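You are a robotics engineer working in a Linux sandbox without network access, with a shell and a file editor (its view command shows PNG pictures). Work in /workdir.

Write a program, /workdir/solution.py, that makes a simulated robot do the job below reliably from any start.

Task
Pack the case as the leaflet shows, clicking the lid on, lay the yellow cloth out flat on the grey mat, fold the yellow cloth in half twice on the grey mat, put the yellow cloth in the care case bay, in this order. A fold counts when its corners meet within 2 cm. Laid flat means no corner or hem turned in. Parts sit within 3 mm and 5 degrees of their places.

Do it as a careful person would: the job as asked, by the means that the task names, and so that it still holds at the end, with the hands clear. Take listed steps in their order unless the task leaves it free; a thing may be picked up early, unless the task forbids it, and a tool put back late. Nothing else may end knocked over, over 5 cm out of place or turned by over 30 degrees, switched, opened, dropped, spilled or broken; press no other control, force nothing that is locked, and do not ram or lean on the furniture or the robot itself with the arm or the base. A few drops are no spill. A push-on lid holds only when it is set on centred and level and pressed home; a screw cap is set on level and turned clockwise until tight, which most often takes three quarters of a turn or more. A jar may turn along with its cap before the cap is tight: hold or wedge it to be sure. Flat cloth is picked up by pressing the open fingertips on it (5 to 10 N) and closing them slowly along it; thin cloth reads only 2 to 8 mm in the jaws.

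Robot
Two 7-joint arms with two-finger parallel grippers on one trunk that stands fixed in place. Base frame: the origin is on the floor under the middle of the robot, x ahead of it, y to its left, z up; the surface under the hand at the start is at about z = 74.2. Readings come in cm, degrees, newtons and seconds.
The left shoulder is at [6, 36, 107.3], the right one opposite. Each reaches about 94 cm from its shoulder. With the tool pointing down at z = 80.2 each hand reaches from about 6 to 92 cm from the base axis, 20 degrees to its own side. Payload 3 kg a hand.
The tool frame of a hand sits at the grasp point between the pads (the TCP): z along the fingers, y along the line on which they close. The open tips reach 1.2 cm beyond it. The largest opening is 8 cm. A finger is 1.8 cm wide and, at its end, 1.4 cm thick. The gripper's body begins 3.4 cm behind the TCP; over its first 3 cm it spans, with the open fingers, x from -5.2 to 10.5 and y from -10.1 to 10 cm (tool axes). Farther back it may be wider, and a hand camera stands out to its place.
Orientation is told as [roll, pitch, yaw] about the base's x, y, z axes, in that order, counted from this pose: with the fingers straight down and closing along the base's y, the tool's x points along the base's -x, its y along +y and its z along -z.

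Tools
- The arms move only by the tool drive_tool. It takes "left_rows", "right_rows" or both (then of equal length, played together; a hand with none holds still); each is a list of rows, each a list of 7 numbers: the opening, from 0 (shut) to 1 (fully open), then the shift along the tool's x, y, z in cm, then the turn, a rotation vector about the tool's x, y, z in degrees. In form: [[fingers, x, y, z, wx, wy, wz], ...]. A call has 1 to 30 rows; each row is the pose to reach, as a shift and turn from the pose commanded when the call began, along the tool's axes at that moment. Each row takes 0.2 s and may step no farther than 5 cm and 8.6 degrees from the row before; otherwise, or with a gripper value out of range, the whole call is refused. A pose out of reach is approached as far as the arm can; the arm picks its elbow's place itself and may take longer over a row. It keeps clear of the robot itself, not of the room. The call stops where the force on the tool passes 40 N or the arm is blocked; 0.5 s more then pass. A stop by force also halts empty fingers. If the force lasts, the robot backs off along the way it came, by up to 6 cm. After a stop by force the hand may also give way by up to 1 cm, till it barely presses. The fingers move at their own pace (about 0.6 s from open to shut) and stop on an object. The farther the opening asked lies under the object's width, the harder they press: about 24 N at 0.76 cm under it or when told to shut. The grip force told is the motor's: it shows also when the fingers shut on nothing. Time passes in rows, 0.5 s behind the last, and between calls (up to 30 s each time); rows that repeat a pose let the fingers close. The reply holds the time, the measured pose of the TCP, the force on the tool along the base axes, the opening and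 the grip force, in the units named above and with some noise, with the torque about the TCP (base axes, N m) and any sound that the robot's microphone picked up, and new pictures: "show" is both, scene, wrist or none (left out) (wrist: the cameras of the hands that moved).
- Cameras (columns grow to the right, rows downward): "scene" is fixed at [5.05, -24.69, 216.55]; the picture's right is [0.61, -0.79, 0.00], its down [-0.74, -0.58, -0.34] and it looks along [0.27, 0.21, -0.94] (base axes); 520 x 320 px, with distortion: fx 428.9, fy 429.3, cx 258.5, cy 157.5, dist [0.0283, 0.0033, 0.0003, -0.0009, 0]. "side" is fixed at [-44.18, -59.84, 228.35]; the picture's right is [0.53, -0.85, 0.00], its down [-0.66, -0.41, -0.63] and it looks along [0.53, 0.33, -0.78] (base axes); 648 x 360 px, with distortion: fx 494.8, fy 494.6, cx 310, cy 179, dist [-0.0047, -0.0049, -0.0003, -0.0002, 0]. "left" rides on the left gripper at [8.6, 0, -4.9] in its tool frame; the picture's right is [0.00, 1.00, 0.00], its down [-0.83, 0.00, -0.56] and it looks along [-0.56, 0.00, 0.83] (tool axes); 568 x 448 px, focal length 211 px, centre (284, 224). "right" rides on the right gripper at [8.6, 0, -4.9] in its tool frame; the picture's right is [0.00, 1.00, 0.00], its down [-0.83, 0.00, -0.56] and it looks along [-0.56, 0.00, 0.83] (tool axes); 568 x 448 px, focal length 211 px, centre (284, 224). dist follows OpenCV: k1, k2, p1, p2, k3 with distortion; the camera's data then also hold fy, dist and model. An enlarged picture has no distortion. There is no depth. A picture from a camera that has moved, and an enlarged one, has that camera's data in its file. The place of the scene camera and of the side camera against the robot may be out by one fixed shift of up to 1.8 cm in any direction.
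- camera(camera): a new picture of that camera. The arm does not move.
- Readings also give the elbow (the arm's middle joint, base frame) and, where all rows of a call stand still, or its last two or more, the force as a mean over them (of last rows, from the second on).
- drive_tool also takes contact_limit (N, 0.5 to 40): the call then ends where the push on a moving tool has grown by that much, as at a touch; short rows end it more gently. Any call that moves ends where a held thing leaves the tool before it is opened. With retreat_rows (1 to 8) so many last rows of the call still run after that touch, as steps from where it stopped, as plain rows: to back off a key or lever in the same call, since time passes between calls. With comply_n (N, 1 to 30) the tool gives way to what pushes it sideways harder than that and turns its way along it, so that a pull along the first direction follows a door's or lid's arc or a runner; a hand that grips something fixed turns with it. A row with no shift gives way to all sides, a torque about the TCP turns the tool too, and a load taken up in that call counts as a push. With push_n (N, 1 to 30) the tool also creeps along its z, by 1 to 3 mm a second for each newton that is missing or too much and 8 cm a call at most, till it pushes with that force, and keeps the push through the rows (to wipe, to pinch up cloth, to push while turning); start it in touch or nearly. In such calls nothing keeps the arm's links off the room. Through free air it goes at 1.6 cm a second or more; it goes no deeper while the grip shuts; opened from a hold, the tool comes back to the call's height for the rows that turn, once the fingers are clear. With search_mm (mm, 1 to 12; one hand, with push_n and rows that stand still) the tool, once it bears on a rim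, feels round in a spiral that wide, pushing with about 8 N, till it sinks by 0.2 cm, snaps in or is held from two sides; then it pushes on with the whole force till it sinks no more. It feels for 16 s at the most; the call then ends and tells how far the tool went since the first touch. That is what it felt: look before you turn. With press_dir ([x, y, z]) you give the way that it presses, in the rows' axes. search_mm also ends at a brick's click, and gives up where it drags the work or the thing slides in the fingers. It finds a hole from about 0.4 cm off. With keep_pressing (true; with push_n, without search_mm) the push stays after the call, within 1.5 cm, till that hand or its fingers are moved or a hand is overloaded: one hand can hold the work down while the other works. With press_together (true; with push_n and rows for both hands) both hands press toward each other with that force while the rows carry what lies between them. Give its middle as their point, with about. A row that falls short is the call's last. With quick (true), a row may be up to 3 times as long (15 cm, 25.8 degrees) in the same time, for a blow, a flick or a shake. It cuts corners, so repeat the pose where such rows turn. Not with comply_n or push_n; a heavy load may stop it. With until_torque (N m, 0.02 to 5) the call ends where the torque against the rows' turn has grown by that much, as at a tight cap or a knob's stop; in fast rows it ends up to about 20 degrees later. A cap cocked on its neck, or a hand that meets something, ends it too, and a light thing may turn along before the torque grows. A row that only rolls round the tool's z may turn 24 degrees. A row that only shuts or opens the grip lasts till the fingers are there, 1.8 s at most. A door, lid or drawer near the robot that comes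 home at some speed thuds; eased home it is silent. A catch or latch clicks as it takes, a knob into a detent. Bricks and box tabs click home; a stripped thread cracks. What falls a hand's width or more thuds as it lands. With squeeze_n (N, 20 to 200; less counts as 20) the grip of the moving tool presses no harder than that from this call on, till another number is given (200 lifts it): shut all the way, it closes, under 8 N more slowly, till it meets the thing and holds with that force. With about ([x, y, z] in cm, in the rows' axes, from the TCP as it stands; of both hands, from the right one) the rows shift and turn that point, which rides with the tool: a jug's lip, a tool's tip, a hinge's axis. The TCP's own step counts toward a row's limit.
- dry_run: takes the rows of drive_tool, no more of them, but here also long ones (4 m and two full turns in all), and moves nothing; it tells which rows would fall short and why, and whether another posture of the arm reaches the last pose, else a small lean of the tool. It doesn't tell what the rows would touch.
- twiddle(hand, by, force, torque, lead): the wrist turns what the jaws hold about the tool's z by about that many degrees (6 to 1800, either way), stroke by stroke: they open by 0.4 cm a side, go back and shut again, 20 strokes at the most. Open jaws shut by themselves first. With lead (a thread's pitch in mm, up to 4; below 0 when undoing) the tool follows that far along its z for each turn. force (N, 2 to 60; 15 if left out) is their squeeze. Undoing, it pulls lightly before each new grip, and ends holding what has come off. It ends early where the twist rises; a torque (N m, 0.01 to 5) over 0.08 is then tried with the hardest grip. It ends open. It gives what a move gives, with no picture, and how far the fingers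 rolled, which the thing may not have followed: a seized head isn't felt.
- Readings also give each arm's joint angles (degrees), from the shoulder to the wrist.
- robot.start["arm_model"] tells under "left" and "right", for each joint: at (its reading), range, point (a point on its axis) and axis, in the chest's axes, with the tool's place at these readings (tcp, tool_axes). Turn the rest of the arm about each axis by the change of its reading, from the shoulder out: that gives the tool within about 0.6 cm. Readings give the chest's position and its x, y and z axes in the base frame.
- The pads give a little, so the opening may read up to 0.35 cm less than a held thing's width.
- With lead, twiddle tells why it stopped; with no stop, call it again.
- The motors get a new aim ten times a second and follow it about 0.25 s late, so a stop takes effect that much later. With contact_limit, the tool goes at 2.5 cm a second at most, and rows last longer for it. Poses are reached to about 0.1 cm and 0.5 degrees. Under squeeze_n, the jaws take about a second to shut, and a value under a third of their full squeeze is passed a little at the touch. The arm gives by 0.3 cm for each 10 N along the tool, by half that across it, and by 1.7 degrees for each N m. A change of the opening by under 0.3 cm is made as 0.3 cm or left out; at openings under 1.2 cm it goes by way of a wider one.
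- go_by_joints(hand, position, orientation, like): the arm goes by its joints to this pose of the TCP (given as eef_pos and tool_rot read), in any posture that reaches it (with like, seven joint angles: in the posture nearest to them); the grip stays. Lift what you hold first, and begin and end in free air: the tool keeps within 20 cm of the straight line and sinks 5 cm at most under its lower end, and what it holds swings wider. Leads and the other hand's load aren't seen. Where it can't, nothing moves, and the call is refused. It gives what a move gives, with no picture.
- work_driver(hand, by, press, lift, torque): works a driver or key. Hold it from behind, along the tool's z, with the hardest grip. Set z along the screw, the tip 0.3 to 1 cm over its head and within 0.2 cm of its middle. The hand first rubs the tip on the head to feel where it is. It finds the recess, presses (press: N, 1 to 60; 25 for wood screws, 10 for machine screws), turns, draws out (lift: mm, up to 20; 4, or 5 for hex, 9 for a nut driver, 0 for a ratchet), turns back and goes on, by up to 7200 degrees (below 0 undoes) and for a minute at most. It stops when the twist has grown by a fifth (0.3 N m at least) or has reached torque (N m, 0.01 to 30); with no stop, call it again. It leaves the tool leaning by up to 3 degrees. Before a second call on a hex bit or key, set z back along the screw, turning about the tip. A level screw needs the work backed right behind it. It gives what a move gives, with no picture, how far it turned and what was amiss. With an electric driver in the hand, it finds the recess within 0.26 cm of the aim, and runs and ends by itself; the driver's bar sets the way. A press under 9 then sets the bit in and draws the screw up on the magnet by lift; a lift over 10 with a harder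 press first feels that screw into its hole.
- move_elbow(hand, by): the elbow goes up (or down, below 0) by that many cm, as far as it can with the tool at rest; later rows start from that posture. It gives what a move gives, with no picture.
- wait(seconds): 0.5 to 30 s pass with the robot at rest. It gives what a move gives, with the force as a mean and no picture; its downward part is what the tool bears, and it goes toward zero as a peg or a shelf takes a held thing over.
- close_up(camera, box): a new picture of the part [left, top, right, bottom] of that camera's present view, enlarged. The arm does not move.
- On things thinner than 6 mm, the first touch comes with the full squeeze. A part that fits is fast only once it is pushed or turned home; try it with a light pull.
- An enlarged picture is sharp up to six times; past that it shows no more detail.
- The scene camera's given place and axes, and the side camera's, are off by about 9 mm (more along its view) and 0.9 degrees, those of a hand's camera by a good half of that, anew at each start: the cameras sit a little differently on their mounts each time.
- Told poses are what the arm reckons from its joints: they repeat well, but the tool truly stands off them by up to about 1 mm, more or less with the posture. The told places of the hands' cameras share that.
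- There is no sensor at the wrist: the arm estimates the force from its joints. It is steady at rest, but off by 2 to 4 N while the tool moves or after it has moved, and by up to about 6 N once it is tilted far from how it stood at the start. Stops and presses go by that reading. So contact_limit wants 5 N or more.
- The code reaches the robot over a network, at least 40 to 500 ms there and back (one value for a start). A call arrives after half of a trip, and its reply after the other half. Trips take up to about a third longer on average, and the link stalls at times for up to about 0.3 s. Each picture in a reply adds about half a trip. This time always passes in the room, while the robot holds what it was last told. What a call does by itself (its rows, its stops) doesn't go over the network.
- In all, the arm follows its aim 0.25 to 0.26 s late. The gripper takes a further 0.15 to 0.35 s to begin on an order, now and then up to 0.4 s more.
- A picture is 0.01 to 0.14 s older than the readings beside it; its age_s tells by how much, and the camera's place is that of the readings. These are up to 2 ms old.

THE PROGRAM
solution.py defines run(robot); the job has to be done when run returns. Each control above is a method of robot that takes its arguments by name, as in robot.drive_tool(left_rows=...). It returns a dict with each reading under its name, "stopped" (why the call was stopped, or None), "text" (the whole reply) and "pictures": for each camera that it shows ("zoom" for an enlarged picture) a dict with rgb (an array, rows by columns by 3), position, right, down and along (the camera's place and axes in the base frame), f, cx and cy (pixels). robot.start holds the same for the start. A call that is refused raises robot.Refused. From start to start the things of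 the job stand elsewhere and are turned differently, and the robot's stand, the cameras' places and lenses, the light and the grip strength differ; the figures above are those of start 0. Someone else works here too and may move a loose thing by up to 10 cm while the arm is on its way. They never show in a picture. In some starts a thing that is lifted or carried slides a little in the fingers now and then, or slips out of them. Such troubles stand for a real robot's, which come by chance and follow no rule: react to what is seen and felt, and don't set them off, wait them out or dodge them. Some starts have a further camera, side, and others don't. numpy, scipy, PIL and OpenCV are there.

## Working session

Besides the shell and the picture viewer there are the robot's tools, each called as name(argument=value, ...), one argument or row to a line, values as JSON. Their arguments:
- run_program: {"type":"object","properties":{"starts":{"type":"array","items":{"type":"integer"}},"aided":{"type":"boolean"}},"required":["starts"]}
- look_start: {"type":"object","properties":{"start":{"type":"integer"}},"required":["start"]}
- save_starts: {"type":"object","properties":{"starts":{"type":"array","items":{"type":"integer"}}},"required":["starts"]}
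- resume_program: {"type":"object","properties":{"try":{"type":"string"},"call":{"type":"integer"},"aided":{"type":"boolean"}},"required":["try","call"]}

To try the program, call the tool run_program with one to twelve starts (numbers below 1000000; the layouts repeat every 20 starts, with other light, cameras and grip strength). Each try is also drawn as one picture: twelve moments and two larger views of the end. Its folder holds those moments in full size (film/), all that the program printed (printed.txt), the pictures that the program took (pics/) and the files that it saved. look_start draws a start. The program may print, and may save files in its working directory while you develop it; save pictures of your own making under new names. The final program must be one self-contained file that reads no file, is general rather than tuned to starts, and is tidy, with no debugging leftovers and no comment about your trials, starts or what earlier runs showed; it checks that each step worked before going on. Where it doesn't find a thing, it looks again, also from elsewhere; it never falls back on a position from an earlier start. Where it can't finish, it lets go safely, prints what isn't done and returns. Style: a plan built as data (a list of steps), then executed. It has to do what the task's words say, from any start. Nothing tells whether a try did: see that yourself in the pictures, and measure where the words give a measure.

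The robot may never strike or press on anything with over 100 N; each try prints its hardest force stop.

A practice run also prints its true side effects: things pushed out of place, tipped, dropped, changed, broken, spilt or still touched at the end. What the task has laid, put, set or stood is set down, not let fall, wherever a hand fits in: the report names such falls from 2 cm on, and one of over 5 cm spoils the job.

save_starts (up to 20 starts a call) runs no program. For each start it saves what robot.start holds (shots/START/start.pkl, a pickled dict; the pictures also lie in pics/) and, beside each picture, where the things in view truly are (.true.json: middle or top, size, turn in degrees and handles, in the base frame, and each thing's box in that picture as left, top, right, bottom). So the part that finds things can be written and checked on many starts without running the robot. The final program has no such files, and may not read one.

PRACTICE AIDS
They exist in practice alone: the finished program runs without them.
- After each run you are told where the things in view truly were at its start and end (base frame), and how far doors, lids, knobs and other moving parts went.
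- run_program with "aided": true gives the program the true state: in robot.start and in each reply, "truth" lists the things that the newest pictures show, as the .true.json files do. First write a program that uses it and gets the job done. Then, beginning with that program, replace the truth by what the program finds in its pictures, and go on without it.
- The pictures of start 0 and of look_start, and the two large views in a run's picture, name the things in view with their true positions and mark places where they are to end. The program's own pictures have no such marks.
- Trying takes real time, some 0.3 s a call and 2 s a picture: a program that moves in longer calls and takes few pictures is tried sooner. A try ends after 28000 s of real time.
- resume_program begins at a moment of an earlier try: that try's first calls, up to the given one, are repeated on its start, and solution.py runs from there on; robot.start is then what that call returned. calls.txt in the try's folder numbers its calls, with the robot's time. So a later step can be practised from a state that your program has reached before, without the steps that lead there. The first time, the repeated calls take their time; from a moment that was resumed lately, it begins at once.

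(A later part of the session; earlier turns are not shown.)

```bash
cd /workdir && cat src/s80_fold.py dev/c7.py dev/full.py dev/devhead.py dev/chead.py dev/mk.sh
```

```text
# ---------------------------------------------------------------- the job: folding and stowing the cloth

TUNE = dict(bare=1.55, enough=1.05, cover=0.5, fold_in=0.5, splay=13.0, drag=3.5, roll=0.0, low=TIP + 1.2, depth=2.5, letgo=3.0, nudge=0.0)


class Folder:
    """Folds the cloth by lifting it along its middle line and laying it down with both halves trailing."""

    def __init__(self, draper):
        self.draper, self.bench, self.rig = draper, draper.bench, draper.rig

    def lay_folded(self, end, way, yaws, splay=0.0, drag=3.0, low=TIP + 1.0, roll=0.0):
        """Lays the cloth down along `way`, the fold line between the hands ending at `end`."""
        draper, rig = self.draper, self.rig
        apart = (rig.pose("left") - rig.pose("right"))[:2]
        offset = left_of(way) * np.sign(apart @ left_of(way)) * np.linalg.norm(apart) / 2

        def station(short, height):
            return {hand: tilted(draper.aloft(hand, end - short * way + SIDE[hand] * offset, height, yaws[hand], splay),
                                 left_of(way), roll * (short < 5)) for hand in HANDS}

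        draper.last_seen = end - way * CLOTH_SIDE / 4
        if not (draper.carry(station(CLOTH_SIDE / 3, 10.0)) and draper.drape(station, CLOTH_SIDE / 2, drag, low)):
            return False
        cloth_note("   laid")
        draper.release()
        return True

    def fold_once(self, outline):
        """Folds the flat cloth to a strip that runs along x, open to the left."""
        draper = self.draper
        near_right, far_right, far_left, near_left = (corner.xy for corner in outline.corners())
        touches = {}
        for hand, ends in (("left", near_right + near_left), ("right", far_right + far_left)):
            edge, inward = outline.edge(ends / 2)
            touches[hand] = draper.touching(hand, edge + 1.3 * inward, wrap(bearing(inward), 180))
        return draper.pinch(touches) and self.lay_folded(self.bench.mat.world(0.0, -2.5), heading(-90), {"left": 0, "right": 0})

    def bare_lower_hem(self, hem, inward):
        """Fingertips drag only the layer that they touch, so the upper hem is slid a little off the lower one."""
        draper, z = self.draper, self.bench.mat_top + 0.15
        yaw, spring, bared, shift = bearing(inward), 0.4, 0.0, 0.0
        for attempt in range(4):
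            picture = self.bench.view("left", at(hem, z), 13, yaw, 10, 6, straight_down=True)
            before, hem = hem, Outline(picture, hem, z, 8).edge(hem)[0]
            seen = bared_width(picture, hem, inward, z)
            bared = max(bared + shift - spring - (hem - before) @ inward, 0.0) if seen is None else seen
            cloth_note("   bared %.2f %.2f" % (shift, bared))
            if bared > TUNE["enough"] or attempt == 3:
                return hem
            shift, start = TUNE["bare"] - bared + spring, hem + (2.2 + bared) * inward
            draper.slide({"left": draper.touching("left", start, yaw)}, {"left": start + shift * inward}, GATHER)

    def fold_again(self, outline):
        """Folds the strip to a packet that is open toward the robot and to the left."""
        draper = self.draper
        near_right, far_right, far_left, near_left = (corner.xy for corner in outline.corners())
        hem, inward = outline.edge((near_left + far_left) / 2)
        back, across = outline.edge((near_right + far_right) / 2)
        hem = self.bare_lower_hem(hem, inward)
        splay = TUNE["splay"]
        heel = 0.9 * np.cos(np.radians(splay)) - TIP * np.sin(np.radians(splay))
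        touches = {"left": draper.touching("left", hem + (TUNE["cover"] + heel) * inward, bearing(inward), -splay),
                   "right": draper.touching("right", back + (TUNE["fold_in"] + heel) * across, bearing(across), -splay)}
        return draper.pinch(touches) and self.lay_folded(self.bench.mat.world(4.5, 3.0), heading(0), {"left": -90, "right": 90},
                                                         splay, TUNE["drag"], TUNE["low"], TUNE["roll"])

    @staticmethod
    def free_corner(outline):
        """Where the packet's two open sides meet, and the way out along its diagonal."""
        box = outline.box()
        near = box.local(outline.points[np.linalg.norm(outline.points - outline.corners()[3].xy, axis=1) < 6.0])
        return box.world(near[:, 0].min(), near[:, 1].max()), heading(box.yaw + 135)

    def square_up(self, outline, depth):
        """Takes the packet's four free corners between the open fingers, just over the ground, and nudges them flush."""
        draper, rig, opening = self.draper, self.rig, 4.0
        corner, outward = self.free_corner(outline)
        contact = corner - (opening / 2 - 0.9) * outward
        yaw = rig.wrist_yaw("right", contact, bearing(outward))
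        ahead = contact - depth * outward
        pitch = max((np.clip(rig.lean("right", xy, yaw), -30, 35) for xy in (contact + outward, ahead)), key=abs)
        start, end = (draper.touching("right", xy, yaw, pitch) + [0, 0, 0.15, 0, 0, 0] for xy in (contact + 0.8 * outward, ahead))
        rig.opening["right"] = opening
        self.bench.fly("right", raised(start, self.bench.table + 6))
        rig.go("right", start, step=0.5, rest=1, contact_limit=8)
        rig.go("right", end, step=0.5, rest=1)
        rig.go("right", start + 0.3 * (end - start), step=1.0, rest=1)
        draper.rise(["right"], 6.0, step=2.0)
        cloth_note("   squared")

    def stow(self, outline):
        """Takes the packet by its four free corners and lays it into the bay, the same way up."""
        draper, bench, rig = self.draper, self.bench, self.rig
        corner, outward = self.free_corner(outline)
        depth = TUNE["depth"]
        if not draper.pinch({"right": draper.touching("right", corner - depth * outward, bearing(outward))}, 2 * depth + 2.4, True):
            return False
        way, length = heading(bench.case.yaw + 135), 18.5
        start, end = rig.pose("right"), bench.case.world(-9.0, 5.2)

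        def arc(place, way, angle, tow):
            short = length * (1 - np.sin(np.radians(angle))) + tow * (1 - angle / 84)
            return draper.aloft("right", place - short * way, length * np.cos(np.radians(angle)) + 0.1, bearing(way) % 360)

        draper.last_seen = bench.mat.origin
        up = [arc(start[:2], outward, angle, -2.0) for angle in (75, 60, 45, 30, 15)]
        down = [arc(end, way, angle, 0.0) for angle in (10, 20, 32, 45, 60, 72, 84)]
        rig.go("right", *up, raised(up[-1], bench.table + length + 8), step=3.0, smooth=True)
        if not (draper.holds() and draper.carry({"right": raised(down[0], bench.table + length + 8)}, step=2.5)):
            return False
        draper.last_seen = bench.case.world(BAY_MIDDLE, 0.0)
        cloth_note("   aloft")
        rig.go("right", *down, step=1.5, smooth=True, rest=1)
        cloth_note("   laid")
        rig.close_along(["right"], np.linspace(0.8, TUNE["letgo"], 5))
        if TUNE["nudge"]:
            rig.go("right", down[-1] - np.r_[TUNE["nudge"] * way, 0.1, 0, 0, 0], step=0.5, rest=1)
        draper.release(opening=TUNE["letgo"])
        return True
TRY='066_start9'
def run(robot):
    bench=restore(robot); dr=Draper(bench); f=Folder(dr); rig=bench.rig; dr.last_seen=bench.mat.origin
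    o=dr.survey(); c=o.corners()[3]; apex=o.apex(c); out=heading(135); yaw=45.
    start,end=(dr.touching('left',apex-i*out,yaw,0.) for i in (5.5,2.3)); rig.opening['left']=3.4
    bench.give_room('left',start); bench.fly('left',raised(start,bench.table+5)); rig.go('left',raised(start,start[2]+.4),raised(end,end[2]+.4),step=.8,rest=1); cloth_note('swept')
    rig.play({'left':[rig.pose('left')]*5},push_n=4); cloth_note('pressed'); hand_snap('left','pressed',rig.pose('left')[:3]-[0,0,1],4)
    rig.close_along(['left'],[*np.linspace(3.4,1.3,5),1.3,1.3],push_n=7); cloth_note('bent'); hand_snap('left','bent',rig.pose('left')[:3]-[0,0,1],4)
    rig.close_along(['left'],[*np.linspace(1.3,3.6,5),3.6,3.6],push_n=7); dr.rise(['left'],6.,step=2.5); cloth_note('uncurled')
    o=dr.survey(); f.fold_once(o); o=dr.survey(20); dims(o,'STRIP')
    nr,fr,fl,nl=(c.xy for c in o.corners()); hem,inward=o.edge((nl+fl)/2); z=bench.mat_top+.15; yaw=bearing(inward)
    back,across=o.edge((nr+fr)/2)
    bench.park('right')
    def measure(hem):
        p=bench.view('left',at(hem,z),13,yaw,10,6,straight_down=True); hem=Outline(p,hem,z,8).edge(hem)[0]
        show_top(p,hem,'hem',5); b=bared_width(p,hem,inward,z); note('hem',hem,b); return hem,b
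    hem,b=measure(hem); start=hem+2.6*inward
    dr.slide({'left':dr.touching('left',start,yaw)},{'left':start+1.35*inward},GATHER); cloth_note('slid')
    hem,b=measure(hem)
    bench.park('left'); p=bench.view('right',at(back,z),13,bearing(across),10,6,straight_down=True); back=Outline(p,back,z,8).edge(back)[0]; note('back',back,'by hems',hem+(14.55+b/2)*inward); show_top(p,back,'back',5)
    S={'left':28,'right':15}; heel={h:0.9*np.cos(np.radians(s))-TIP*np.sin(np.radians(s)) for h,s in S.items()}
    dr.pinch({'left':dr.touching('left',hem+(.05+heel['left'])*inward,yaw,-S['left']),'right':dr.touching('right',back+(-.2+heel['right'])*across,bearing(across),-S['right'])})
    def snaps(tag,r=6,dz=1):
        for h in HANDS: hand_snap(h,h[0]+' '+tag,rig.pose(h)[:3]-[0,0,dz],r)
    hand_snap('left','pinched',rig.pose('left')[:3]-[0,0,0],3)
    for k in range(2):
        rig.move({h:[rig.pose(h)+np.r_[-SIDE[h]*inward*.3,0,0,0,0]] for h in HANDS},step=.1,rest=3); cloth_note('pulled'); note([(rig.force(h),rig.width(h)) for h in HANDS])
        hand_snap('left','pulled',rig.pose('left')[:3]-[0,0,0],3)
    way=heading(0); yaws={'left':-90,'right':90}
    apart=(rig.pose('left')-rig.pose('right'))[:2]; off=left_of(way)*np.linalg.norm(apart)/2
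    end=np.array([min(bench.mat.origin[0]+13,65),bench.mat.origin[1]+3])
    def st(short,h,roll=0.): return {hand:tilted(dr.aloft(hand,end-short*way+SIDE[hand]*off,h,yaws[hand],S[hand]),left_of(way),roll) for hand in HANDS}
    def path(P,step=2.):
        Q=[st(*p) for p in P]; r=rig.move({h:[s[h] for s in Q] for h in HANDS},step=step,smooth=True,rest=2); return r
    def arc(tow,roll=0,low=2.4,L=14.2,a0=0): return [(L*(1-np.sin(np.radians(a)))+tow*(1-a/90),low+(L-low)*np.cos(np.radians(a)),roll*a/90) for a in (0,15,30,45,60,75,90)]
    T=[('arc3',arc(3),2.)]
    dr.rise(HANDS,4.,step=2.,rest=1); cloth_note('tent')
    path([(14,10)])
    for k,(name,P,step) in enumerate(T):
        path([(P[0][0],18.2)],3.); cloth_note('   hung')
        if k==0:
            for h in HANDS: hand_snap(h,h[0]+' hung')
        path(P,step); cloth_note('LAID '+name); note([rig.width(h) for h in HANDS])
        if k==0:
            for h in HANDS: hand_snap(h,h[0]+' laid')
        if not dr.holds(): return
        if k<len(T)-1: path([(6,11)],3.)
    dr.release(); dr.last_seen=end-7*way
    o=dr.survey(14); dims(o,'PACKET')
def run(robot):
    bench=Bench(robot); pk=Packer(bench); dr=Draper(bench); sp=Spreader(dr); f=Folder(dr); rig=bench.rig
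    k=int(abs(robot.start['left_eef_pos'][0])*100)%2; TUNE['nudge']=(0.,1.2)[k]; note('variant',k)
    survey=dr.survey
    def capped(*a):
        if rig.state['clock']>T0+CAP: raise Trouble('time cap')
        return survey(*a)
    dr.survey=capped; CAP=520
    try:
        bench.get_bearings(); bench.locate_case(); pk.survey()
        for part in PARTS: pk.pack(part)
        pickle.dump({'table':bench.table,'mat':bench.mat.__dict__,'case':bench.case.__dict__,'mount':bench.rig.mount,'grey':bench.rig.grey},open('bench.pkl','wb'))
        T0=rig.state['clock']; note('PACKED')
        o=sp.spread(); dims(o,'FLAT'); CAP=900
        if not f.fold_once(o): raise Trouble('fold 1')
        o=dr.survey(20); dims(o,'STRIP')
        if not f.fold_again(o): raise Trouble('fold 2')
        o=dr.survey(14); dims(o,'PACKET')
        f.square_up(o,2.8); o=dr.survey(14); dims(o,'SQUARED')
        if not f.stow(o): raise Trouble('stow')
        o=dr.survey(14); dims(o,'STOWED')
    except Trouble as e:
        note('TROUBLE',e); print('TROUBLE',e)
import pickle, time
_T0=time.time(); _LOG=open('log.txt','w'); _RIG=[]
np.set_printoptions(precision=2,suppress=True,linewidth=200)
def note(*a):
    t=_RIG[0].state['clock'] if _RIG else 0
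    print('%6.1f %4d'%(t,time.time()-_T0),*[round(float(x),2) if isinstance(x,(float,np.floating)) else (repr(x) if isinstance(x,str) and '\n' in x else x) for x in a],file=_LOG,flush=True)
_look=Rig.look; _N=[0]
def _keep(self,hand,*a,**k):
    p=_look(self,hand,*a,**k); _N[0]+=1
    q=Picture.__new__(Picture); q.__dict__.update(p.__dict__); d=dict(q.__dict__); d['rgb']=d['rgb'].astype(np.float16)
    d.update(hand=hand,pose=self.pose(hand),width=self.width(hand),clock=self.state['clock'],truth=self.state.get('truth'))
    pickle.dump(d,open('look%03d.pkl'%_N[0],'wb')); note('   look',_N[0],hand)
    return p
Rig.look=_keep
_init=Rig.__init__
def _i(self,robot):
    if 'arm_model' not in robot.start: robot.start['arm_model']={h:{'point':[0,np.array([6,36*SIDE[h],0])]} for h in HANDS}
    _init(self,robot); _RIG[:]=[self]
Rig.__init__=_i
def truth(name):
    for t in _RIG[0].state.get('truth') or []:
        if t['name']==name: return t
_SEEN={}
def where(name):
    t=truth(name) or _SEEN.get(name)
    if not t: return np.full(3,np.nan)
    return np.array(t.get('centre') or t.get('top'),float)
def inhand(hand,part):
    r=_RIG[0]; p=r.pose(hand); tool=attitude(*p[3:]); t=truth(part.name)
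    if not t: return None
    return 'true',(where(part.name)-p[:3])@tool-[0,0,part.grip-part.height/2],{k:v for k,v in t.items() if k in('tilt',)}
_play=Rig.play
def _p(self,tracks,**o):
    r=_play(self,tracks,**o)
    for t in self.state.get('truth') or []: _SEEN[t['name']]=t
    for l in self.state['text'].split('\n'):
        if l.startswith('heard'): note('   ',l,[k for k in self.state if 'hear' in k or 'sound' in k])
    if r and ('changed by as much' not in r or max(np.linalg.norm(self.force(h)) for h in HANDS)>30): note('    STOP',r[:110],self.state.get(r))
    return r
Rig.play=_p

_ca=Rig.close_along
def _c(self,*a,**k):
    _ca(self,*a,**k)
    if self.state['stopped']: note('    STOP close',self.state['stopped'][:110])
Rig.close_along=_c
import glob
def restore(robot):
    """dev: a Bench as it was after packing, for resumed runs"""
    bench=Bench(robot); rig=bench.rig
    t=robot.camera(camera='scene')['truth']; T={x['name']:x for x in t}
    key=np.array(T['yellow cloth']['centre'][:2]); m=np.array((T['grey mat'].get('top') or T['grey mat']['centre'])[:2])
    best=None
    for f in glob.glob('/workdir/runs/0*/bench.pkl'):
        d=pickle.load(open(f,'rb')); run=f.split('/')[-2]
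        if TRY and run!=TRY: continue
        e=np.linalg.norm(d['mat']['origin']-m)
        if best is None or e<best[0]: best=(e,d,run)
    d=best[1]; bench.table=d['table']; bench.mat=Frame(**d['mat']); bench.case=Frame(**d['case']); rig.mount=d['mount']; rig.grey=d['grey']
    bench.packed=list(PARTS); bench.feet={p:bench.seat(p) for p in PARTS}
    for h in HANDS: rig.opening[h]=0. if rig.state[h+'_grasp_force']>5 else rig.width(h)
    bench.holding={h for h in HANDS if rig.opening[h]==0 and rig.width(h)>.08}
    note('restored',best[2],bench.mat); return bench
def cloth_truth(tag=None):
    t=truth('yellow cloth') or _SEEN.get('yellow cloth')
    if not t: return np.full((4,3),np.nan)
    if tag: note(tag,np.array(t['own_corners']).tolist(),'open',t['lies_open'],'top',t['top_z'])
    return np.array(t['own_corners'])
_SHOTS=[]
def _flush():
    n=len(_SHOTS); cols=4; S=320; M=np.zeros((-(-n//cols)*S,cols*S,3),np.uint8)
    for k,(im,tag) in enumerate(_SHOTS):
        im=cv2.resize(im,(S,S),interpolation=cv2.INTER_AREA); cv2.putText(im,'%d %s'%(k,tag),(3,14),0,0.5,(0,255,255),1); M[k//cols*S:k//cols*S+S,k%cols*S:k%cols*S+S]=im
    cv2.imwrite('shots.png',M[:,:,::-1])
def show_top(picture,centre,tag,half=21,z=74.3,marks=()):
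    g=Grid(centre,half,320/2/half); im=np.ascontiguousarray(np.clip(np.nan_to_num(g.view(picture,z)),0,255).astype(np.uint8)[::-1,::-1])
    def px(xy): return tuple(int(round(v)) for v in (g.size-1-g.cells(xy))[::-1])
    for k,c in enumerate(cloth_truth()):
        if np.isfinite(c).all():
            u=px(picture.on_plane(picture.pixels(c),z)); cv2.circle(im,u,3,(255,0,0),1); cv2.putText(im,str(k),(u[0]+4,u[1]),0,0.4,(255,0,0),1)
    for m in marks: cv2.drawMarker(im,px(m),(0,0,255),cv2.MARKER_CROSS,8,1)
    _SHOTS.append((im,tag)); _flush()
def snap(tag,target=None,r=20,cam='scene'):
    """dev: enlarged view of a fixed camera"""
    rig=_RIG[0]; robot=rig.robot
    if cam not in _CAM: _CAM[cam]=robot.camera(camera=cam)['pictures'][cam]
    p=_CAM[cam]; target=np.array(target if target is not None else (truth('yellow cloth') or _SEEN['yellow cloth'])['centre'],float)
    d=target-np.array(p['position']); z=d@p['along']; u=np.array([p['cx']+p['f']*(d@p['right'])/z,p['cy']+p['f']*(d@p['down'])/z]); k=r*p['f']/z
    H,W=p['rgb'].shape[:2]; u=np.clip(u,k,np.array([W,H])-k)
    o=robot.close_up(camera=cam,box=[int(u[0]-k),int(u[1]-k),int(u[0]+k),int(u[1]+k)])
    _SHOTS.append((np.ascontiguousarray(o['pictures']['zoom']['rgb']),tag)); _flush()
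_CAM={}
def hand_snap(hand,tag,target=None,r=None):
    rig=_RIG[0]
    if target is None: im=rig.robot.camera(camera=hand)['pictures'][hand]['rgb']; im=im[:,60:-60]
    else:
        im=np.clip(np.nan_to_num(_look(rig,hand,target,r).rgb),0,255).astype(np.uint8); w=(im.shape[1]-im.shape[0])//2; im=im[:,w:im.shape[1]-w] if w>0 else im
    _SHOTS.append((np.ascontiguousarray(im),tag)); _flush()
TRY=None
Picture.hide_=Picture.hide
def raw_snap(hand,*a,**k):
    Picture.hide=lambda *a:None
    try: _hs(hand,*a,**k)
    finally: Picture.hide=Picture.hide_
_hs=hand_snap; hand_snap=raw_snap
def variant():
    import os
    f='/workdir/dev/variant'; k=int(open(f).read()) if os.path.exists(f) else 0
    open(f,'w').write(str(k+1)); return k
def lean_place(dr,h,xy,z,yaw,tilt=None):
    p=dr.place(h,xy,z,yaw)
    return p if tilt is None else tilted(pose(xy,z,yaw),np.array(tilt,float))
def touch2(dr,P,extra=0.):
    rig=dr.rig; T=dr.bench.mat_top; top=T+12
    lift={h:TIP*np.cos(np.radians(np.hypot(*P[h][4:])))+.9*abs(np.sin(np.radians(np.hypot(*P[h][4:]))))*.6 for h in P}
    r=through(rig,{h:raised(rig.pose(h),max(top,rig.pose(h)[2])) for h in P},{h:raised(P[h],top) for h in P},{h:raised(P[h],T+lift[h]+2) for h in P},{h:raised(P[h],T+lift[h]+.45+extra) for h in P},step=4,rest=1)
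    rig.play({h:[rig.pose(h)]*5 for h in P},push_n=4); return r,{h:(round(float(rig.pose(h)[2]-T-lift[h]),2),round(rig.force(h)[2])) for h in P}
def pinch2(dr,spots,opening=5.,push=8,rate=1.5,lift=1.0,tag='',shift=None):
    """spots: hand -> (xy, yaw[, tilt]); both at once"""
    bench,rig=dr.bench,dr.rig; T=bench.mat_top
    for h in spots: rig.opening[h]=opening
    P={h:lean_place(dr,h,m[0],T+TIP,*m[1:]) for h,m in spots.items()}
    r,z=touch2(dr,P)
    if tag:
        for h in P: hand_snap(h,h+' touch',rig.pose(h)[:3]-[0,0,1],4.5)
    O=[*np.linspace(opening,0,2+int(rate*opening)),0,0,0,0]
    for h in P: rig.opening[h]=0
    def row(h,o):
        s=np.zeros(3) if not shift else at(shift[h],0.)@attitude(*rig.pose(h)[3:])*(1-o/opening)
        return [float(o)/8,*s.tolist(),0.,0.,0.]
    rig.state=rig.robot.drive_tool(**{h+'_rows':[row(h,o) for o in O] for h in P},push_n=push); w=[rig.width(h) for h in P]; st=rig.state['stopped']
    rig.play({h:[rig.pose(h)]*2 for h in P})
    rig.move({h:[raised(rig.pose(h),rig.pose(h)[2]+lift)] for h in P},step=1,rest=2)
    note('pinch2',tag,r,z,st,w,'->',[rig.width(h) for h in P]); return all(rig.width(h)>.09 for h in P)
def shifted(dr,base,d,z,keep=False):
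    return {h:(np.r_[p[:2]+d,z,p[3:]] if keep else dr.place(h,p[:2]+d,z,p[3])) for h,p in base.items()}
def nudge(dr,h,xy,yaw,d,opening=5.,tilt=None,push=5,tag=''):
    rig=dr.rig; T=dr.bench.mat_top; rig.opening[h]=opening
    r,z=touch2(dr,{h:lean_place(dr,h,xy,T+TIP,yaw,tilt)})
    p=rig.pose(h); r=rig.go(h,np.r_[p[:2]+d,p[2:]],step=.5,rest=1,push_n=push)
    rig.go(h,raised(rig.pose(h),T+6),step=2.,rest=1); note('nudge',z,r); return gaps('nudged '+tag)
def cloth_note(tag):
    t=truth('yellow cloth') or _SEEN.get('yellow cloth')
    if not t: return
    C=np.array(t['own_corners']); g={'%d%d'%(j,i):round(float(np.linalg.norm(C[i]-C[j])),1) for i in range(4) for j in range(i) if np.linalg.norm(C[i]-C[j])<6}
    note(tag,str((C-[0,0,74.2]).round(1).tolist()).replace(' ',''),t['lies_open'],round(t['top_z']-74.2,1),str(g).replace(' ','').replace("'",''))
def true_corner(xy):
    C=cloth_truth(); d=np.linalg.norm(C[:,:2]-xy,axis=1); return 'true %d %.1f'%(np.argmin(d),d.min()) if np.isfinite(d).all() else ''
def shown(picture,outline):
    ext=np.abs(outline.points-outline.centre).max()
    show_top(picture,outline.centre,'%d'%_RIG[0].state['clock'],11 if ext<10 else 21 if ext<19 else 26,marks=[t.xy for t in outline.tips()])
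def dims(outline,tag):
    c=outline.corners(); P=list(zip(c,c[1:]+c[:1]))
    note(tag,'size',outline.size(),'area',outline.area,'sides',np.array([np.linalg.norm(a.xy-b.xy) for a,b in P]),'flaw',np.array([t.flaw for t in c]),'bend',np.array([outline.bend(a,b) for a,b in P]),np.array([t.xy for t in c]).round(1).tolist()); cloth_note(tag)
#!/bin/bash
# development build: sources + logging + an experiment's run()
cd /workdir; cat src/s[0-8]*.py dev/devhead.py dev/chead.py $1 > solution.py; python3 -m py_compile solution.py; date
```

```bash
cd /workdir && cat src/s45_bench.py src/s50_pack.py
```

```text
# ---------------------------------------------------------------- the job: getting one's bearings

CRUISE = 14.0  # height of the TCP over the table at which an empty hand passes over everything loose


class Bench:
    """What is known about the table, and the moves that all steps share."""

    def __init__(self, robot):
        self.rig = Rig(robot)
        self.table = None
        self.mat = None
        self.case = None
        self.feet = {}     # part -> where its foot stands
        self.lying = {}    # part -> bearing from its top to its foot; `feet` then holds its grasp point
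        self.packed = []
        self.holding = set()  # the hands that hold the cloth
        self.heap = np.zeros((0, 2))  # places that the loose cloth covers

    @property
    def mat_top(self):
        return self.table + MAT_THICKNESS

    def floor_at(self, xy, radius=0.0):
        if self.case and (np.abs(self.case.local(xy)) < [CASE_LENGTH / 2, CASE_WIDTH / 2]).all():
            return self.table + (CASE_RACK if self.case.local(xy)[0] > RACK_EDGE else CASE_FLOOR)
        return self.mat_top if np.abs(self.mat.local(xy)).max() < MAT_SIDE / 2 + radius else self.table

    def case_walls(self):
        """Places, half a cm apart, along the walls of the case and of its bay."""
        along, across = np.arange(-CASE_LENGTH / 2, CASE_LENGTH / 2, 0.5), np.arange(-CASE_WIDTH / 2, CASE_WIDTH / 2, 0.5)
        return np.concatenate([self.case.world(along, side * CASE_WIDTH / 2) for side in (1, -1)]
                              + [self.case.world(a, across) for a in (-CASE_LENGTH / 2, RACK_EDGE, CASE_LENGTH / 2)])

    def seat(self, part):
        """Where the part's foot belongs."""
        if part is LID:
            return self.seat(TIN) + UP * (TIN.height + 0.35 - LID.height)
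        return at(self.case.world(HOLE_ROW, HOLES[part][0]), self.table + CASE_FLOOR)

    def hand_for(self, xy):
        return "right" if self.rig.stretch("right", xy) < REACH else "left"

    def rest_pose(self, hand):
        return pose((40, 56 * SIDE[hand]), self.table + 32)

    def fly(self, hand, target, **options):
        """Takes an empty hand to `target`, up and over whatever is on the table."""
        start = self.rig.pose(hand)
        path = [target]
        if np.linalg.norm(start[:2] - target[:2]) > 1.5 or np.abs(start[3:] - target[3:]).max() > 10:
            level = self.table + CRUISE
            path = [raised(p, level) for p in (start, target) if p[2] < level - 0.3] + path
        stopped = self.rig.go(hand, *path, **options)
        if stopped or self.rig.twisted(hand):
            note("untwist", stopped, self.rig.state[hand + "_joint angles"])
            outward = unit(target[:2] - self.rig.shoulder[hand])
            if (self.rig.shoulder[hand][1] + 48 * outward[1] - self.rig.pose(OTHER[hand])[1]) * SIDE[hand] < 40:
                outward = heading(10 * SIDE[hand])
            neutral = pose(self.rig.shoulder[hand] + 48 * outward, self.table + 30, target[3])
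            self.rig.go(hand, raised(self.rig.pose(hand), neutral[2]), neutral)
            self.rig.unwind(hand, neutral)
            stopped = self.rig.go(hand, raised(target, max(target[2], self.table + CRUISE)), target, **options)
        return not stopped

    def park(self, hand):
        rest = self.rest_pose(hand)
        for _ in range(3):
            start = self.rig.pose(hand)
            if np.linalg.norm(start[:3] - rest[:3]) > 2:
                self.rig.go(hand, raised(start, max(start[2], self.table + CRUISE)), rest)

    def give_room(self, hand, xy):
        """Parks the other hand if it is free and near the place that this one is going to."""
        other = OTHER[hand]
        if other not in self.holding and (self.rig.pose(other)[1] - xy[1]) * SIDE[other] < 55:
            self.park(other)

    def view(self, hand, target, distance, yaw, pitch, radius, straight_down=False):
        """A picture of `target` from the given distance and direction, or from as near to that as the hand reaches."""
        place = self.rig.viewpoint(target, distance, yaw, pitch, straight_down)
        outward = place[:2] + WRIST * np.sin(np.radians(pitch)) * heading(yaw) - self.rig.shoulder[hand]
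        length = np.linalg.norm(outward)
        place[:2] += unit(outward) * (np.clip(length, NEAREST + 1, REACH - 2) - length)
        self.give_room(hand, place)
        self.fly(hand, place, rest=1)
        return self.rig.look(hand, target, radius)

    def get_bearings(self, table_guess=74.0):
        """Finds the mat, feels its height, calibrates both hand cameras on it and finds the case."""
        rig = self.rig
        self.table = table_guess
        rig.move({"left": [self.rest_pose("left")], "right": [pose((55, -24), self.table + 34, 0, 25)]}, rest=1)
        for xy in ((55, -24), (50, -5), (62, -14), (45, -38)):
            rig.go("right", pose(xy, self.table + 34, 0, 25), rest=1)
            survey = rig.look("right")
            self.mat = find_mat(survey, self.mat_top)
            if self.mat:
                break
        else:
            raise Trouble("the grey mat was not found")
        self.feel_mat()
        for hand in reversed(HANDS):
            self.calibrate_camera(hand)
        self.mat = find_mat(survey.remount(rig.mount["right"]), self.mat_top) or self.mat

    def feel_mat(self):
        rig = self.rig
        spot = self.mat.world(-6.0, -4.0)
        self.fly("right", pose(spot, self.mat_top + TIP + 3))
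        for _ in range(4):
            rig.lower("right", self.mat_top + TIP - 3, step=0.2, limit=6.0)
            touch = rig.pose("right")
            rig.play({"right": [touch] * 4}, push_n=5)
            if rig.force("right")[2] > 2:
                break
        else:
            raise Trouble("the mat was not felt")
        self.table = rig.pose("right")[2] - TIP - MAT_THICKNESS

    def calibrate_camera(self, hand):
        rig = self.rig
        target = at(self.mat.world(-3.0, 4.0 * SIDE[hand]), self.mat_top)
        views = [(34, 0, 26), (25, 25, 8), (25, -100, 12), (32, -70, 20), (28, -35, 30), (22, -50, 0)]
        pictures = []
        for distance, yaw, pitch in views:
            pictures.append(self.view(hand, target, distance, yaw * SIDE[hand], pitch, 17))
            if len(pictures) >= 4:
                mount, error = calibrate(pictures, self.mat, self.mat_top)
                if error < 0.05 and np.abs(mount).max() < 3:
                    rig.mount[hand] = mount
                    shown = Grid(target, 12, 1).view(pictures[0], self.mat_top)
                    rig.grey[hand] = np.nanmedian(shown.reshape(-1, 3), 0)
                    return
        raise Trouble(f"the {hand} camera could not be calibrated on the mat")

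    def locate_case(self):
        for ahead, left, yaw in ((-3, -24, 0), (0, -34, 20), (-8, -14, -20)):
            target = at(self.mat.world(ahead, left), self.table)
            case = find_case(self.view("right", target, 44, yaw, 22, 40), self.table)
            if case is None:
                continue
            row = at(case.world(HOLE_ROW, 0.0), self.table + CASE_RACK)
            if self.refit_case(self.view("right", row, 26, case.yaw, 22, 12), case, 2.0):
                return
        raise Trouble("the case was not found")

    def refit_case(self, picture, case, shift, standing=(), focus=0.0):
        """Takes the exact place of the case from its empty holes, if it lies within `shift` of `case`."""
        empty = [part for part in HOLES if part not in self.packed]
        if shift:
            case, _ = find_holes(picture, case, self.table, empty, shift, 4.5 if len(empty) > 1 else 0)
        case = fit_case(picture, case, self.table, empty, standing, focus)
        note("case", case, shift, "err", case and case.origin - where("pine care case")[:2])
        if case:
            self.case = case
            self.feet.update({part: self.seat(part) for part in self.packed})
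        return bool(case)


# ---------------------------------------------------------------- the job: packing

def gap_to_box(local, radius, xs, ys):
    """Distance on the level from a disc to a box."""
    out = np.maximum([xs[0] - local[0], ys[0] - local[1]], [local[0] - xs[1], local[1] - ys[1]])
    return np.linalg.norm(np.maximum(out, 0)) + min(out.max(), 0) - radius


def gaps_to(places, points):
    """For each place, the distance on the level to the nearest of these points."""
    places = np.asarray(places, float)[..., None, :2]
    return np.linalg.norm(places - np.asarray(points)[:, :2], axis=-1).min(-1, initial=99.0)


@dataclass
class Hold:
    """A part in a hand: the hand's pitch, how far the part hangs below the TCP, and how far it reaches out."""
    hand: str
    part: Part
    pitch: float
    depth: float
    radius: float
    width: float = 0.0

    def pose(self, base, yaw):
        """The pose of the hand that puts the part's underside there."""
        return pose(base, base[2] + self.depth, yaw, self.pitch)


class Packer:
    """Puts the parts into the case. The right hand serves the case; the left hands parts over by way of the mat."""

    def __init__(self, bench):
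        self.bench, self.rig = bench, bench.rig
        self.mistaken = {part: [] for part in PARTS}  # places where a closer look did not find the part

    # looking

    def survey(self, parts=PARTS, near=None):
        """Finds these parts, standing or lying. It looks around `near` first, then from more sides until all are seen."""
        bench = self.bench
        views = [(hand, bench.mat.world(ahead, left), yaw) for hand, ahead, left, yaw in (
            ("left", -4, 34, 0), ("left", -6, 30, -75), ("right", -6, -6, 40), ("right", -4, -28, 0),
            ("left", -10, 38, 40), ("left", 4, 30, -130), ("right", -4, -14, -30), ("right", -12, -2, 110))]
        if near is not None:
            hand = "left" if self.rig.stretch("right", near) > REACH - 14 else "right"
            views = [(hand, near, self.rig.easy_yaw(hand, near) + 45 * side) for side in (1, -1)] + views
        for part in parts:
            bench.feet.pop(part, None)
            bench.lying.pop(part, None)
        pictures = []
        for hand, target, yaw in views:
            pictures.append(bench.view(hand, at(target, bench.table), 38, yaw, 12, 25))
            if len(pictures) < 2:
                continue
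            heap = cloth_places(pictures, bench.mat.world(0.0, 25.0), bench.table + 1.5)
            bench.heap = heap if len(heap) > 0.7 * len(bench.heap) else bench.heap
            for part in sorted(set(parts) - set(bench.feet), key=(LID, TIN, BOTTLE, ROUGE, BRUSH).index):
                self.spot(part, pictures, *((near, 18) if near is not None and len(pictures) == 2
                                            else (bench.mat.world(-2.0, 5.0), 55)))
            if len(bench.feet) == len(PARTS):
                return
            if len(pictures) == 4:
                self.mistaken = {part: [] for part in PARTS}
        raise Trouble("not found: " + ", ".join(part.name for part in PARTS if part not in bench.feet))

    def spot(self, part, pictures, centre, half):
        """Notes where the part is, if these pictures show it plainly."""
        bench = self.bench
        taken = [(foot, other.radius) for other, foot in bench.feet.items()] + [(xy, 0.5) for xy in self.mistaken[part]]
        xy, score = find_standing(part, pictures, centre, half, bench.table, taken)
        note("survey", part.name, xy, score)
        if part.bands and score < 0.6:
            grasp, yaw, lying = find_lying(part, pictures, centre, half, bench.table)
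            note("   lying", grasp, yaw, lying)
            if lying > max(score, 0.34):
                xy, score, bench.lying[part] = grasp, lying, yaw
        if part in bench.lying or score > (0.58 if part is TIN and gaps_to(xy, bench.heap) < 1 and len(pictures) < 4 else 0.4):
            bench.feet[part] = at(xy, bench.floor_at(xy, part.radius))

    def sight(self, hand, part, foot, reach=4.0):
        """The exact place of a part that stands within `reach` of `foot`, or None."""
        picture = self.rig.look(hand, foot + UP * part.height / 2, 3 + part.height / 3 + reach / 2)
        xy, score = find_standing(part, [picture], foot, reach, foot[2])
        if score < 0.22:
            note("sight", part.name, "none", score)
            return None
        xy, share = fit_standing(part, picture, xy, foot[2])
        note("sight", part.name, xy, score, share, "err", xy - where(part.name)[:2])
        return xy if share > 0.55 else None

    def touches_cloth(self, hand, part):
        """Whether the cloth stands against the part. Where it may, a look from straight above tells."""
        bench = self.bench
        foot = bench.feet[part]
        if gaps_to(foot, bench.heap) > part.radius + 3.5:
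            return False
        yaw = bearing(foot[:2] - self.rig.shoulder[hand])
        picture = bench.view(hand, foot + UP * 3, 24, yaw, 15 if self.rig.stretch(hand, foot) > 55 else 30, 18,
                             straight_down=True)
        heap = cloth_places([picture], foot, bench.table + 3)
        bench.heap = np.r_[bench.heap[gaps_to(bench.heap, [foot]) > 8],
                           heap[np.abs(gaps_to(heap, [foot]) - part.radius - 4.2) < 4]]
        note("cloth gap", part.name, gaps_to(foot, bench.heap) - part.radius)
        return gaps_to(foot, bench.heap) < part.radius + 1.2

    # planning

    def clearances(self, part, xy, yaw, opening):
        """How far the hand, holding `part` at xy, keeps from each other part."""
        level = self.bench.floor_at(xy, part.radius) + (TIP + 0.3 if part in self.bench.lying else part.grip)
        gaps = {}
        for other, foot in self.bench.feet.items():
            if other is part:
                continue
            local = Frame(np.asarray(xy[:2]), yaw).local(foot)
            above = foot[2] + other.height - level
            side = opening / 2 + np.interp(above, [0, 3.4], [1.5, 2.8])
            gaps[other] = gap_to_box(local, other.radius, (-1.1, 1.1), (-side, side)) if above > -TIP - 0.3 else 9.0
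            if above > 3.4 - 0.5:
                gaps[other] = min(gaps[other], gap_to_box(local, other.radius, (-10.5, 5.2), (-10.1, 10.1)))
        return gaps

    def best_yaw(self, hand, part, xy):
        """The best yaw for handling the part at xy, and the parts that are in the way even so."""
        bench = self.bench
        opening = 2 * part.radius + 1.8
        soft = np.r_[bench.heap, bench.case_walls()]
        choices = []
        for yaw in bench.lying[part] + np.arange(-720, 360, 180) if part in bench.lying else np.arange(-270.0, 270.0, 10.0):
            lean = abs(self.rig.lean(hand, xy, yaw))
            if abs(yaw - self.rig.easy_yaw(hand, xy)) > 135:
                continue
            gaps = self.clearances(part, xy, yaw, opening)
            blockers = [other for other, gap in gaps.items() if gap < 0.7]
            ahead, aside = np.abs(Frame(np.asarray(xy[:2]), yaw).local(soft)).T
< truncated lines 297-319 >
...s, [bench.feet[part]]))]

    def carry_levels(self, hold, places):
        """For each place, the height of the TCP at which the part and the hand clear everything there."""
        bench, part = self.bench, hold.part
        things = [([foot], other.radius, foot[2] + other.height) for other, foot in bench.feet.items() if other is not part]
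        things += [(bench.case_walls(), 0.5, bench.table + CASE_HEIGHT), (bench.heap, 0.5, bench.table + 6.5)]
        levels = np.full(len(places), bench.mat_top + 1.8 + hold.depth)
        for points, radius, top in things:
            gaps = gaps_to(places, points) - radius
            levels = np.maximum(levels, np.select([gaps < hold.radius + 1.2, gaps < part.radius + 4.0, gaps < 16],
                                                  [top + 1.5 + hold.depth, top + 1.2 + TIP, top + 1.5 - 3.4]))
        return levels

    # handling

    def pick(self, hand, part, high):
        """Takes hold of the part where it stands, by its very top if `high`. None if that did not work."""
        bench, rig = self.bench, self.rig
        foot = bench.feet[part]
        yaw, _ = self.best_yaw(hand, part, foot)
        depth = max(part.grip, part.height - 0.1) if high else part.grip
        hold = Hold(hand, part, np.clip(rig.lean(hand, foot, yaw), -15, 20), depth, part.radius, part.width_at(depth))
        bench.give_room(hand, foot)
        rig.opening[hand] = min(8.0, 2 * part.radius + (0.9 if high else 1.8))
        tallest = max(f[2] + p.height for p, f in bench.feet.items() if np.linalg.norm(f[:2] - foot[:2]) < 17)
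        hover = max(foot[2] + part.height + 3.5, tallest - 1.0, foot[2] + 8.0)
        bench.fly(hand, raised(hold.pose(foot, yaw), hover), rest=1)
        xy = self.sight(hand, part, foot)
        if xy is None:
            self.mistaken[part].append(foot)
            self.survey([part], foot[:2])
            return None
        self.mistaken[part].clear()
        bench.feet[part] = at(xy, bench.floor_at(xy, part.radius))
        if np.linalg.norm(xy - foot[:2]) > 1.0:
            return None
        return self.close_on(hold, hold.pose(bench.feet[part], yaw), part.height - depth)

    def close_on(self, hold, grasp, proud):
        """Comes down on a part that stands `proud` over the pose `grasp`, and grips it. None if that did not work."""
        rig, hand = self.rig, hold.hand
        hover = rig.pose(hand)[2]
        rig.go(hand, raised(grasp, hover), raised(grasp, grasp[2] + proud + TIP + 0.6), step=2.0)
        rig.go(hand, grasp, step=0.5, contact_limit=8)
        if rig.pose(hand)[2] < grasp[2] + 0.4:
            rig.settle(hand, grasp, 0.06)
            rig.set_opening([hand], 0)
            note("gripped", hold.part.name, rig.width(hand), rig.pose(hand) - grasp, grasp[3:], inhand(hand, hold.part))
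            if abs(rig.width(hand) - hold.width + 0.1) < 0.4:
                return hold
            rig.set_opening([hand], hold.width + 1.0)
        note("blocked", rig.pose(hand), grasp, rig.force(hand))
        rig.go(hand, raised(rig.pose(hand), hover), step=2.0)
        self.survey([hold.part], grasp[:2])
        return None

    def let_go(self, hold):
        rig, hand, part = self.rig, hold.hand, hold.part
        rig.set_opening([hand], max(rig.width(hand), hold.width) + 0.7)
        rig.opening[hand] = max(rig.opening[hand], 2 * part.radius + 0.6)
        place = rig.pose(hand)
        clear = place[2] + part.height - hold.depth + TIP + 0.5
        rig.go(hand, raised(place, clear), raised(place, max(clear + 2.0, self.bench.table + 10)), step=1.5, rest=1)

    def kept(self, hold):
        """Whether the part is still in the fingers, if only by a narrower place. If it is not, it is looked for."""
        rig, hand, part = self.rig, hold.hand, hold.part
        if rig.state["stopped"]:
            rig.play({hand: [rig.pose(hand)] * 3})
        if rig.width(hand) > hold.width - 0.25:
            return True
        if rig.width(hand) > 1.0 and part not in self.bench.lying:
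            rig.play({hand: [rig.pose(hand)] * 4})
            depths = np.arange(hold.depth, part.height, 0.1)
            narrow = [depth for depth in depths if part.width_at(depth) < rig.width(hand) + 0.2]
            note("SLID", part.name, rig.width(hand), narrow[:1], inhand(hand, part))
            if rig.width(hand) > 1.0:
                hold.depth, hold.width = (narrow or [hold.depth])[0], rig.width(hand) + 0.1
                return True
        place = rig.pose(hand)
        note("LOST", part.name, place, inhand(hand, part))
        if rig.width(hand) > 1.0:
            return True
        rig.go(hand, raised(place, self.bench.table + CRUISE + 3), step=2.0)
        self.survey([part], place[:2])
        return False

    def carry(self, hold, base, yaw):
        """Takes the held part's underside to `base`, no higher than is needed. False if it got lost on the way.

        It halts before the case, so that a part that has slid in the fingers is raised over the wall.
        """
        rig, hand = self.rig, hold.hand
        extra = 0.0
        for _ in range(6):
            start, target = rig.pose(hand), hold.pose(base, yaw)
            path = np.linspace(start, target, 2 + int(np.linalg.norm(target[:2] - start[:2])))
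            apart = np.linalg.norm(path[:, None, :2] - path[:, :2], axis=-1)
            path[:, 2] = (self.carry_levels(hold, path) - 0.8 * np.maximum(apart - 2.5, 0)).max(1) + extra
            halt = int(np.argmax(gaps_to(path, self.bench.case_walls()) < hold.radius + 2.5))
            path = path[:halt] if halt > 4 else [*path, target]
            stopped = rig.go(hand, path[0], step=1.5, smooth=True) or rig.go(hand, *path, step=2.0, smooth=True, rest=1)
            if not self.kept(hold):
                return False
            if np.linalg.norm((rig.pose(hand) - hold.pose(base, yaw))[:3]) < 0.5:
                note("held", hold.part.name, inhand(hand, hold.part))
                return True
            extra += 1.5 * bool(stopped)
        raise Trouble(f"the way with the {hold.part.name} is blocked")

    def set_down(self, hold, spot=None, yaw=None):
        """Puts the held part on the mat, by default on a free spot. False if it got lost on the way."""
        bench, rig, hand = self.bench, self.rig, hold.hand
        spot = at(self.free_spot(hold) if spot is None else spot, bench.mat_top)
        yaw = self.best_yaw(hand, hold.part, spot)[0] if yaw is None else yaw
        bench.give_room(hand, spot)
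        if not self.carry(hold, spot + UP * 1.8, yaw):
            return False
        rig.lower(hand, spot[2] + hold.depth - 0.4, step=0.2)
        self.let_go(hold)
        bench.feet[hold.part] = spot
        return True

    def stand_up(self, part):
        """One step toward standing a fallen part up: it is laid on the mat foot to the robot, and from there raised."""
        bench, rig = self.bench, self.rig
        hand = bench.hand_for(bench.feet[part])
        rig.opening[hand] = 2 * part.radius + 2.0
        above = bench.view(hand, bench.feet[part], 22, self.best_yaw(hand, part, bench.feet[part])[0], 10, 10, True)
        xy, bearing_to_foot, score = find_lying(part, [above], bench.feet[part], 10, bench.feet[part][2])
        note("lying", part.name, xy, bearing_to_foot, score, where(part.name))
        if score < 0.25:
            self.survey([part], xy)
            return
        bench.feet[part], bench.lying[part] = at(xy, bench.floor_at(xy)), bearing_to_foot
        spots = bench.mat.world(*np.meshgrid(np.arange(0.0, 11, 2), np.arange(-6.0, 11, 2))).reshape(-1, 2)
        things = np.r_[bench.heap, bench.case_walls(), [f[:2] for p, f in bench.feet.items() if p is not part]]
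        room = gaps_to(spots[:, None] - np.outer([0, 6, 12, 18], [1, 0]), things).min(1)
        spot = spots[np.argmax(np.minimum(room, 13) - np.maximum(rig.stretch(hand, spots) - REACH + 8, 0))]
        backward = rig.wrist_yaw(hand, spot, 180.0)
        ready = np.linalg.norm(xy - spot) < 3 and abs(wrap(bearing_to_foot - 180)) < 15
        yaw = backward + wrap(bearing_to_foot - 180) if ready else self.best_yaw(hand, part, xy)[0]
        hold = Hold(hand, part, -20.0 if ready else 0.0, max(part.lying_height, TIP + 0.4), part.grip, 2 * part.lying_height)
        grasp = hold.pose(bench.feet[part], yaw)
        bench.fly(hand, raised(grasp, bench.table + 11))
        if not self.close_on(hold, grasp, 2 * part.radius - hold.depth):
            return
        if not ready:
            if self.set_down(hold, spot, rig.wrist_yaw(hand, spot, 180 + yaw - bearing_to_foot)):
                bench.lying[part] = 180.0
            return
        upright = pose(xy, bench.mat_top + part.grip + 1.5, yaw, hold.pitch + 90)
        rig.go(hand, raised(grasp, upright[2]), upright, step=1.5, rest=1)
        if self.kept(hold):
            rig.lower(hand, upright[2] - 2.2, step=0.15)
            rig.set_opening([hand], rig.opening[hand] + hold.width + 2.0)
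            back = rig.pose(hand) + np.r_[-5 * attitude(*upright[3:])[:, 2], 0, 0, 0]
            rig.go(hand, back, raised(back, bench.table + 20), pose(back, bench.table + 20, yaw), step=2.0)
            del bench.lying[part]

    def fetch(self, part):
        """Gets the part into the right hand, first moving aside whatever stands in the way."""
        bench = self.bench
        wanted = [part]
        for _ in range(20):
            current = wanted[-1]
            hand = bench.hand_for(bench.feet[current])
            tangled = current not in bench.lying and self.touches_cloth(hand, current)
            blockers = [other for other in self.best_yaw(hand, current, bench.feet[current])[1]
                        if other not in wanted and other not in bench.packed]
            if blockers:
                wanted.append(max(blockers, key=lambda other: other.height))
            elif current in bench.lying:
                self.stand_up(current)
            elif hold := self.pick(hand, current, tangled):
                if current is part and hand == "right" and not tangled:
                    return hold
                if self.set_down(hold) and current is not part:
                    wanted.pop()
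                if tangled:
                    bench.heap = bench.heap[:0]
                    self.survey([])
        raise Trouble(f"the {part.name} could not be picked up")

    def line_up(self, hold):
        """Brings the held part next to its seat and takes the case's exact place. False if the part got lost."""
        bench, part = self.bench, hold.part
        for _ in range(3):
            hover = bench.table + (CASE_FLOOR + TIN.height + 1.8 if part is LID else CASE_HEIGHT + 1.5)
            beyond = at(bench.seat(part)[:2] + 2.5 * heading(bench.case.yaw), hover)
            if not self.carry(hold, beyond, bench.case.yaw):
                return False
            standing = [(part, beyond)] + [(p, bench.seat(p)) for p in bench.packed]
            picture = self.rig.look("right", at(bench.seat(part), bench.table + CASE_RACK), 10.0)
            focus = bench.case.local(bench.seat(part))[1]
            if any(bench.refit_case(picture, bench.case, shift, standing, focus) for shift in (0, 1.5)):
                return True
            self.rig.go("right", raised(self.rig.pose("right"), bench.table + CRUISE + hold.depth + 3), step=2.0)
            bench.locate_case()
        raise Trouble("the holes of the case were not seen")

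    def over_seat(self, hold, height):
        """Holds the part this high over its seat, and gives the pose of the hand with the part seated."""
        rig = self.rig
        seated = hold.pose(self.bench.seat(hold.part), self.bench.case.yaw)
        above = raised(seated, seated[2] + height)
        rig.go("right", raised(seated, max(rig.pose("right")[2], above[2])), above, step=0.8, rest=1)
        rig.settle("right", above)
        return seated

    def insert(self, hold):
        """Lowers the held part into its hole, feeling for it if it meets the rim. False if it does not go in."""
        rig = self.rig
        seated = self.over_seat(hold, CASE_RACK - CASE_FLOOR + 0.5)
        for _ in range(3):
            rig.lower("right", seated[2] - 0.4, step=0.2)
            note("lowered", rig.pose("right") - seated, rig.force("right"))
            if rig.pose("right")[2] < seated[2] + 1.1 or rig.width("right") < hold.width - 0.8:
                self.let_go(hold)
                return True
            rig.play({"right": [rig.pose("right")] * 3}, push_n=5, search_mm=3)
            note("searched", rig.pose("right") - seated, rig.force("right"))
        return False

    def click_on(self, hold):
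        """Sets the held lid on the tin and presses it home. True once it has been heard to snap."""
        rig = self.rig
        seated = self.over_seat(hold, LID.height + 0.4)
        rig.heard.clear()
        rig.lower("right", seated[2] - 0.4, step=0.15)
        note("lowered", rig.pose("right") - seated, rig.force("right"))
        rig.play({"right": [rig.pose("right")] * 8}, push_n=15)
        note("pushed", rig.pose("right") - seated, rig.force("right"))
        self.let_go(hold)
        top = self.bench.seat(LID) + UP * LID.height
        touch = pose(top, top[2] + TIP, seated[3])
        rig.opening["right"] = 1.5
        for _ in range(3):
            rig.go("right", raised(touch, rig.pose("right")[2]), raised(touch, touch[2] + 1.2), step=2.0, rest=1)
            rig.lower("right", touch[2] - 0.5, step=0.2)
            rig.play({"right": [rig.pose("right")] * 10}, push_n=30)
            proud = rig.pose("right")[2] - touch[2]
            note("pressed", proud, rig.force("right"), rig.heard)
            rig.go("right", raised(rig.pose("right"), self.bench.table + 10), step=1.5, rest=1)
            if any("snap" in sound or "click" in sound for sound in rig.heard):
                return True
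        return proud < 0.15

    def seated(self, part):
        """Whether the part is seen standing in its seat."""
        seat = self.bench.seat(part)
        xy = self.sight("right", part, seat, 1.0)
        note("seated", part.name, None if xy is None else xy - seat[:2])
        return xy is not None and np.linalg.norm(xy - seat[:2]) < 0.6

    def pack(self, part):
        """Puts one part in its place and sees that it is there."""
        bench = self.bench
        for _ in range(8):
            hold = self.fetch(part)
            if not self.line_up(hold):
                continue
            placed = self.click_on(hold) if part is LID else self.insert(hold)
            if placed and self.seated(part):
                bench.feet[part] = bench.seat(part)
                bench.packed.append(part)
                return
            if placed or part is LID:
                self.survey([part], bench.seat(part)[:2])
            elif self.set_down(hold):
                bench.locate_case()
        raise Trouble(f"the {part.name} did not go into its place")
```

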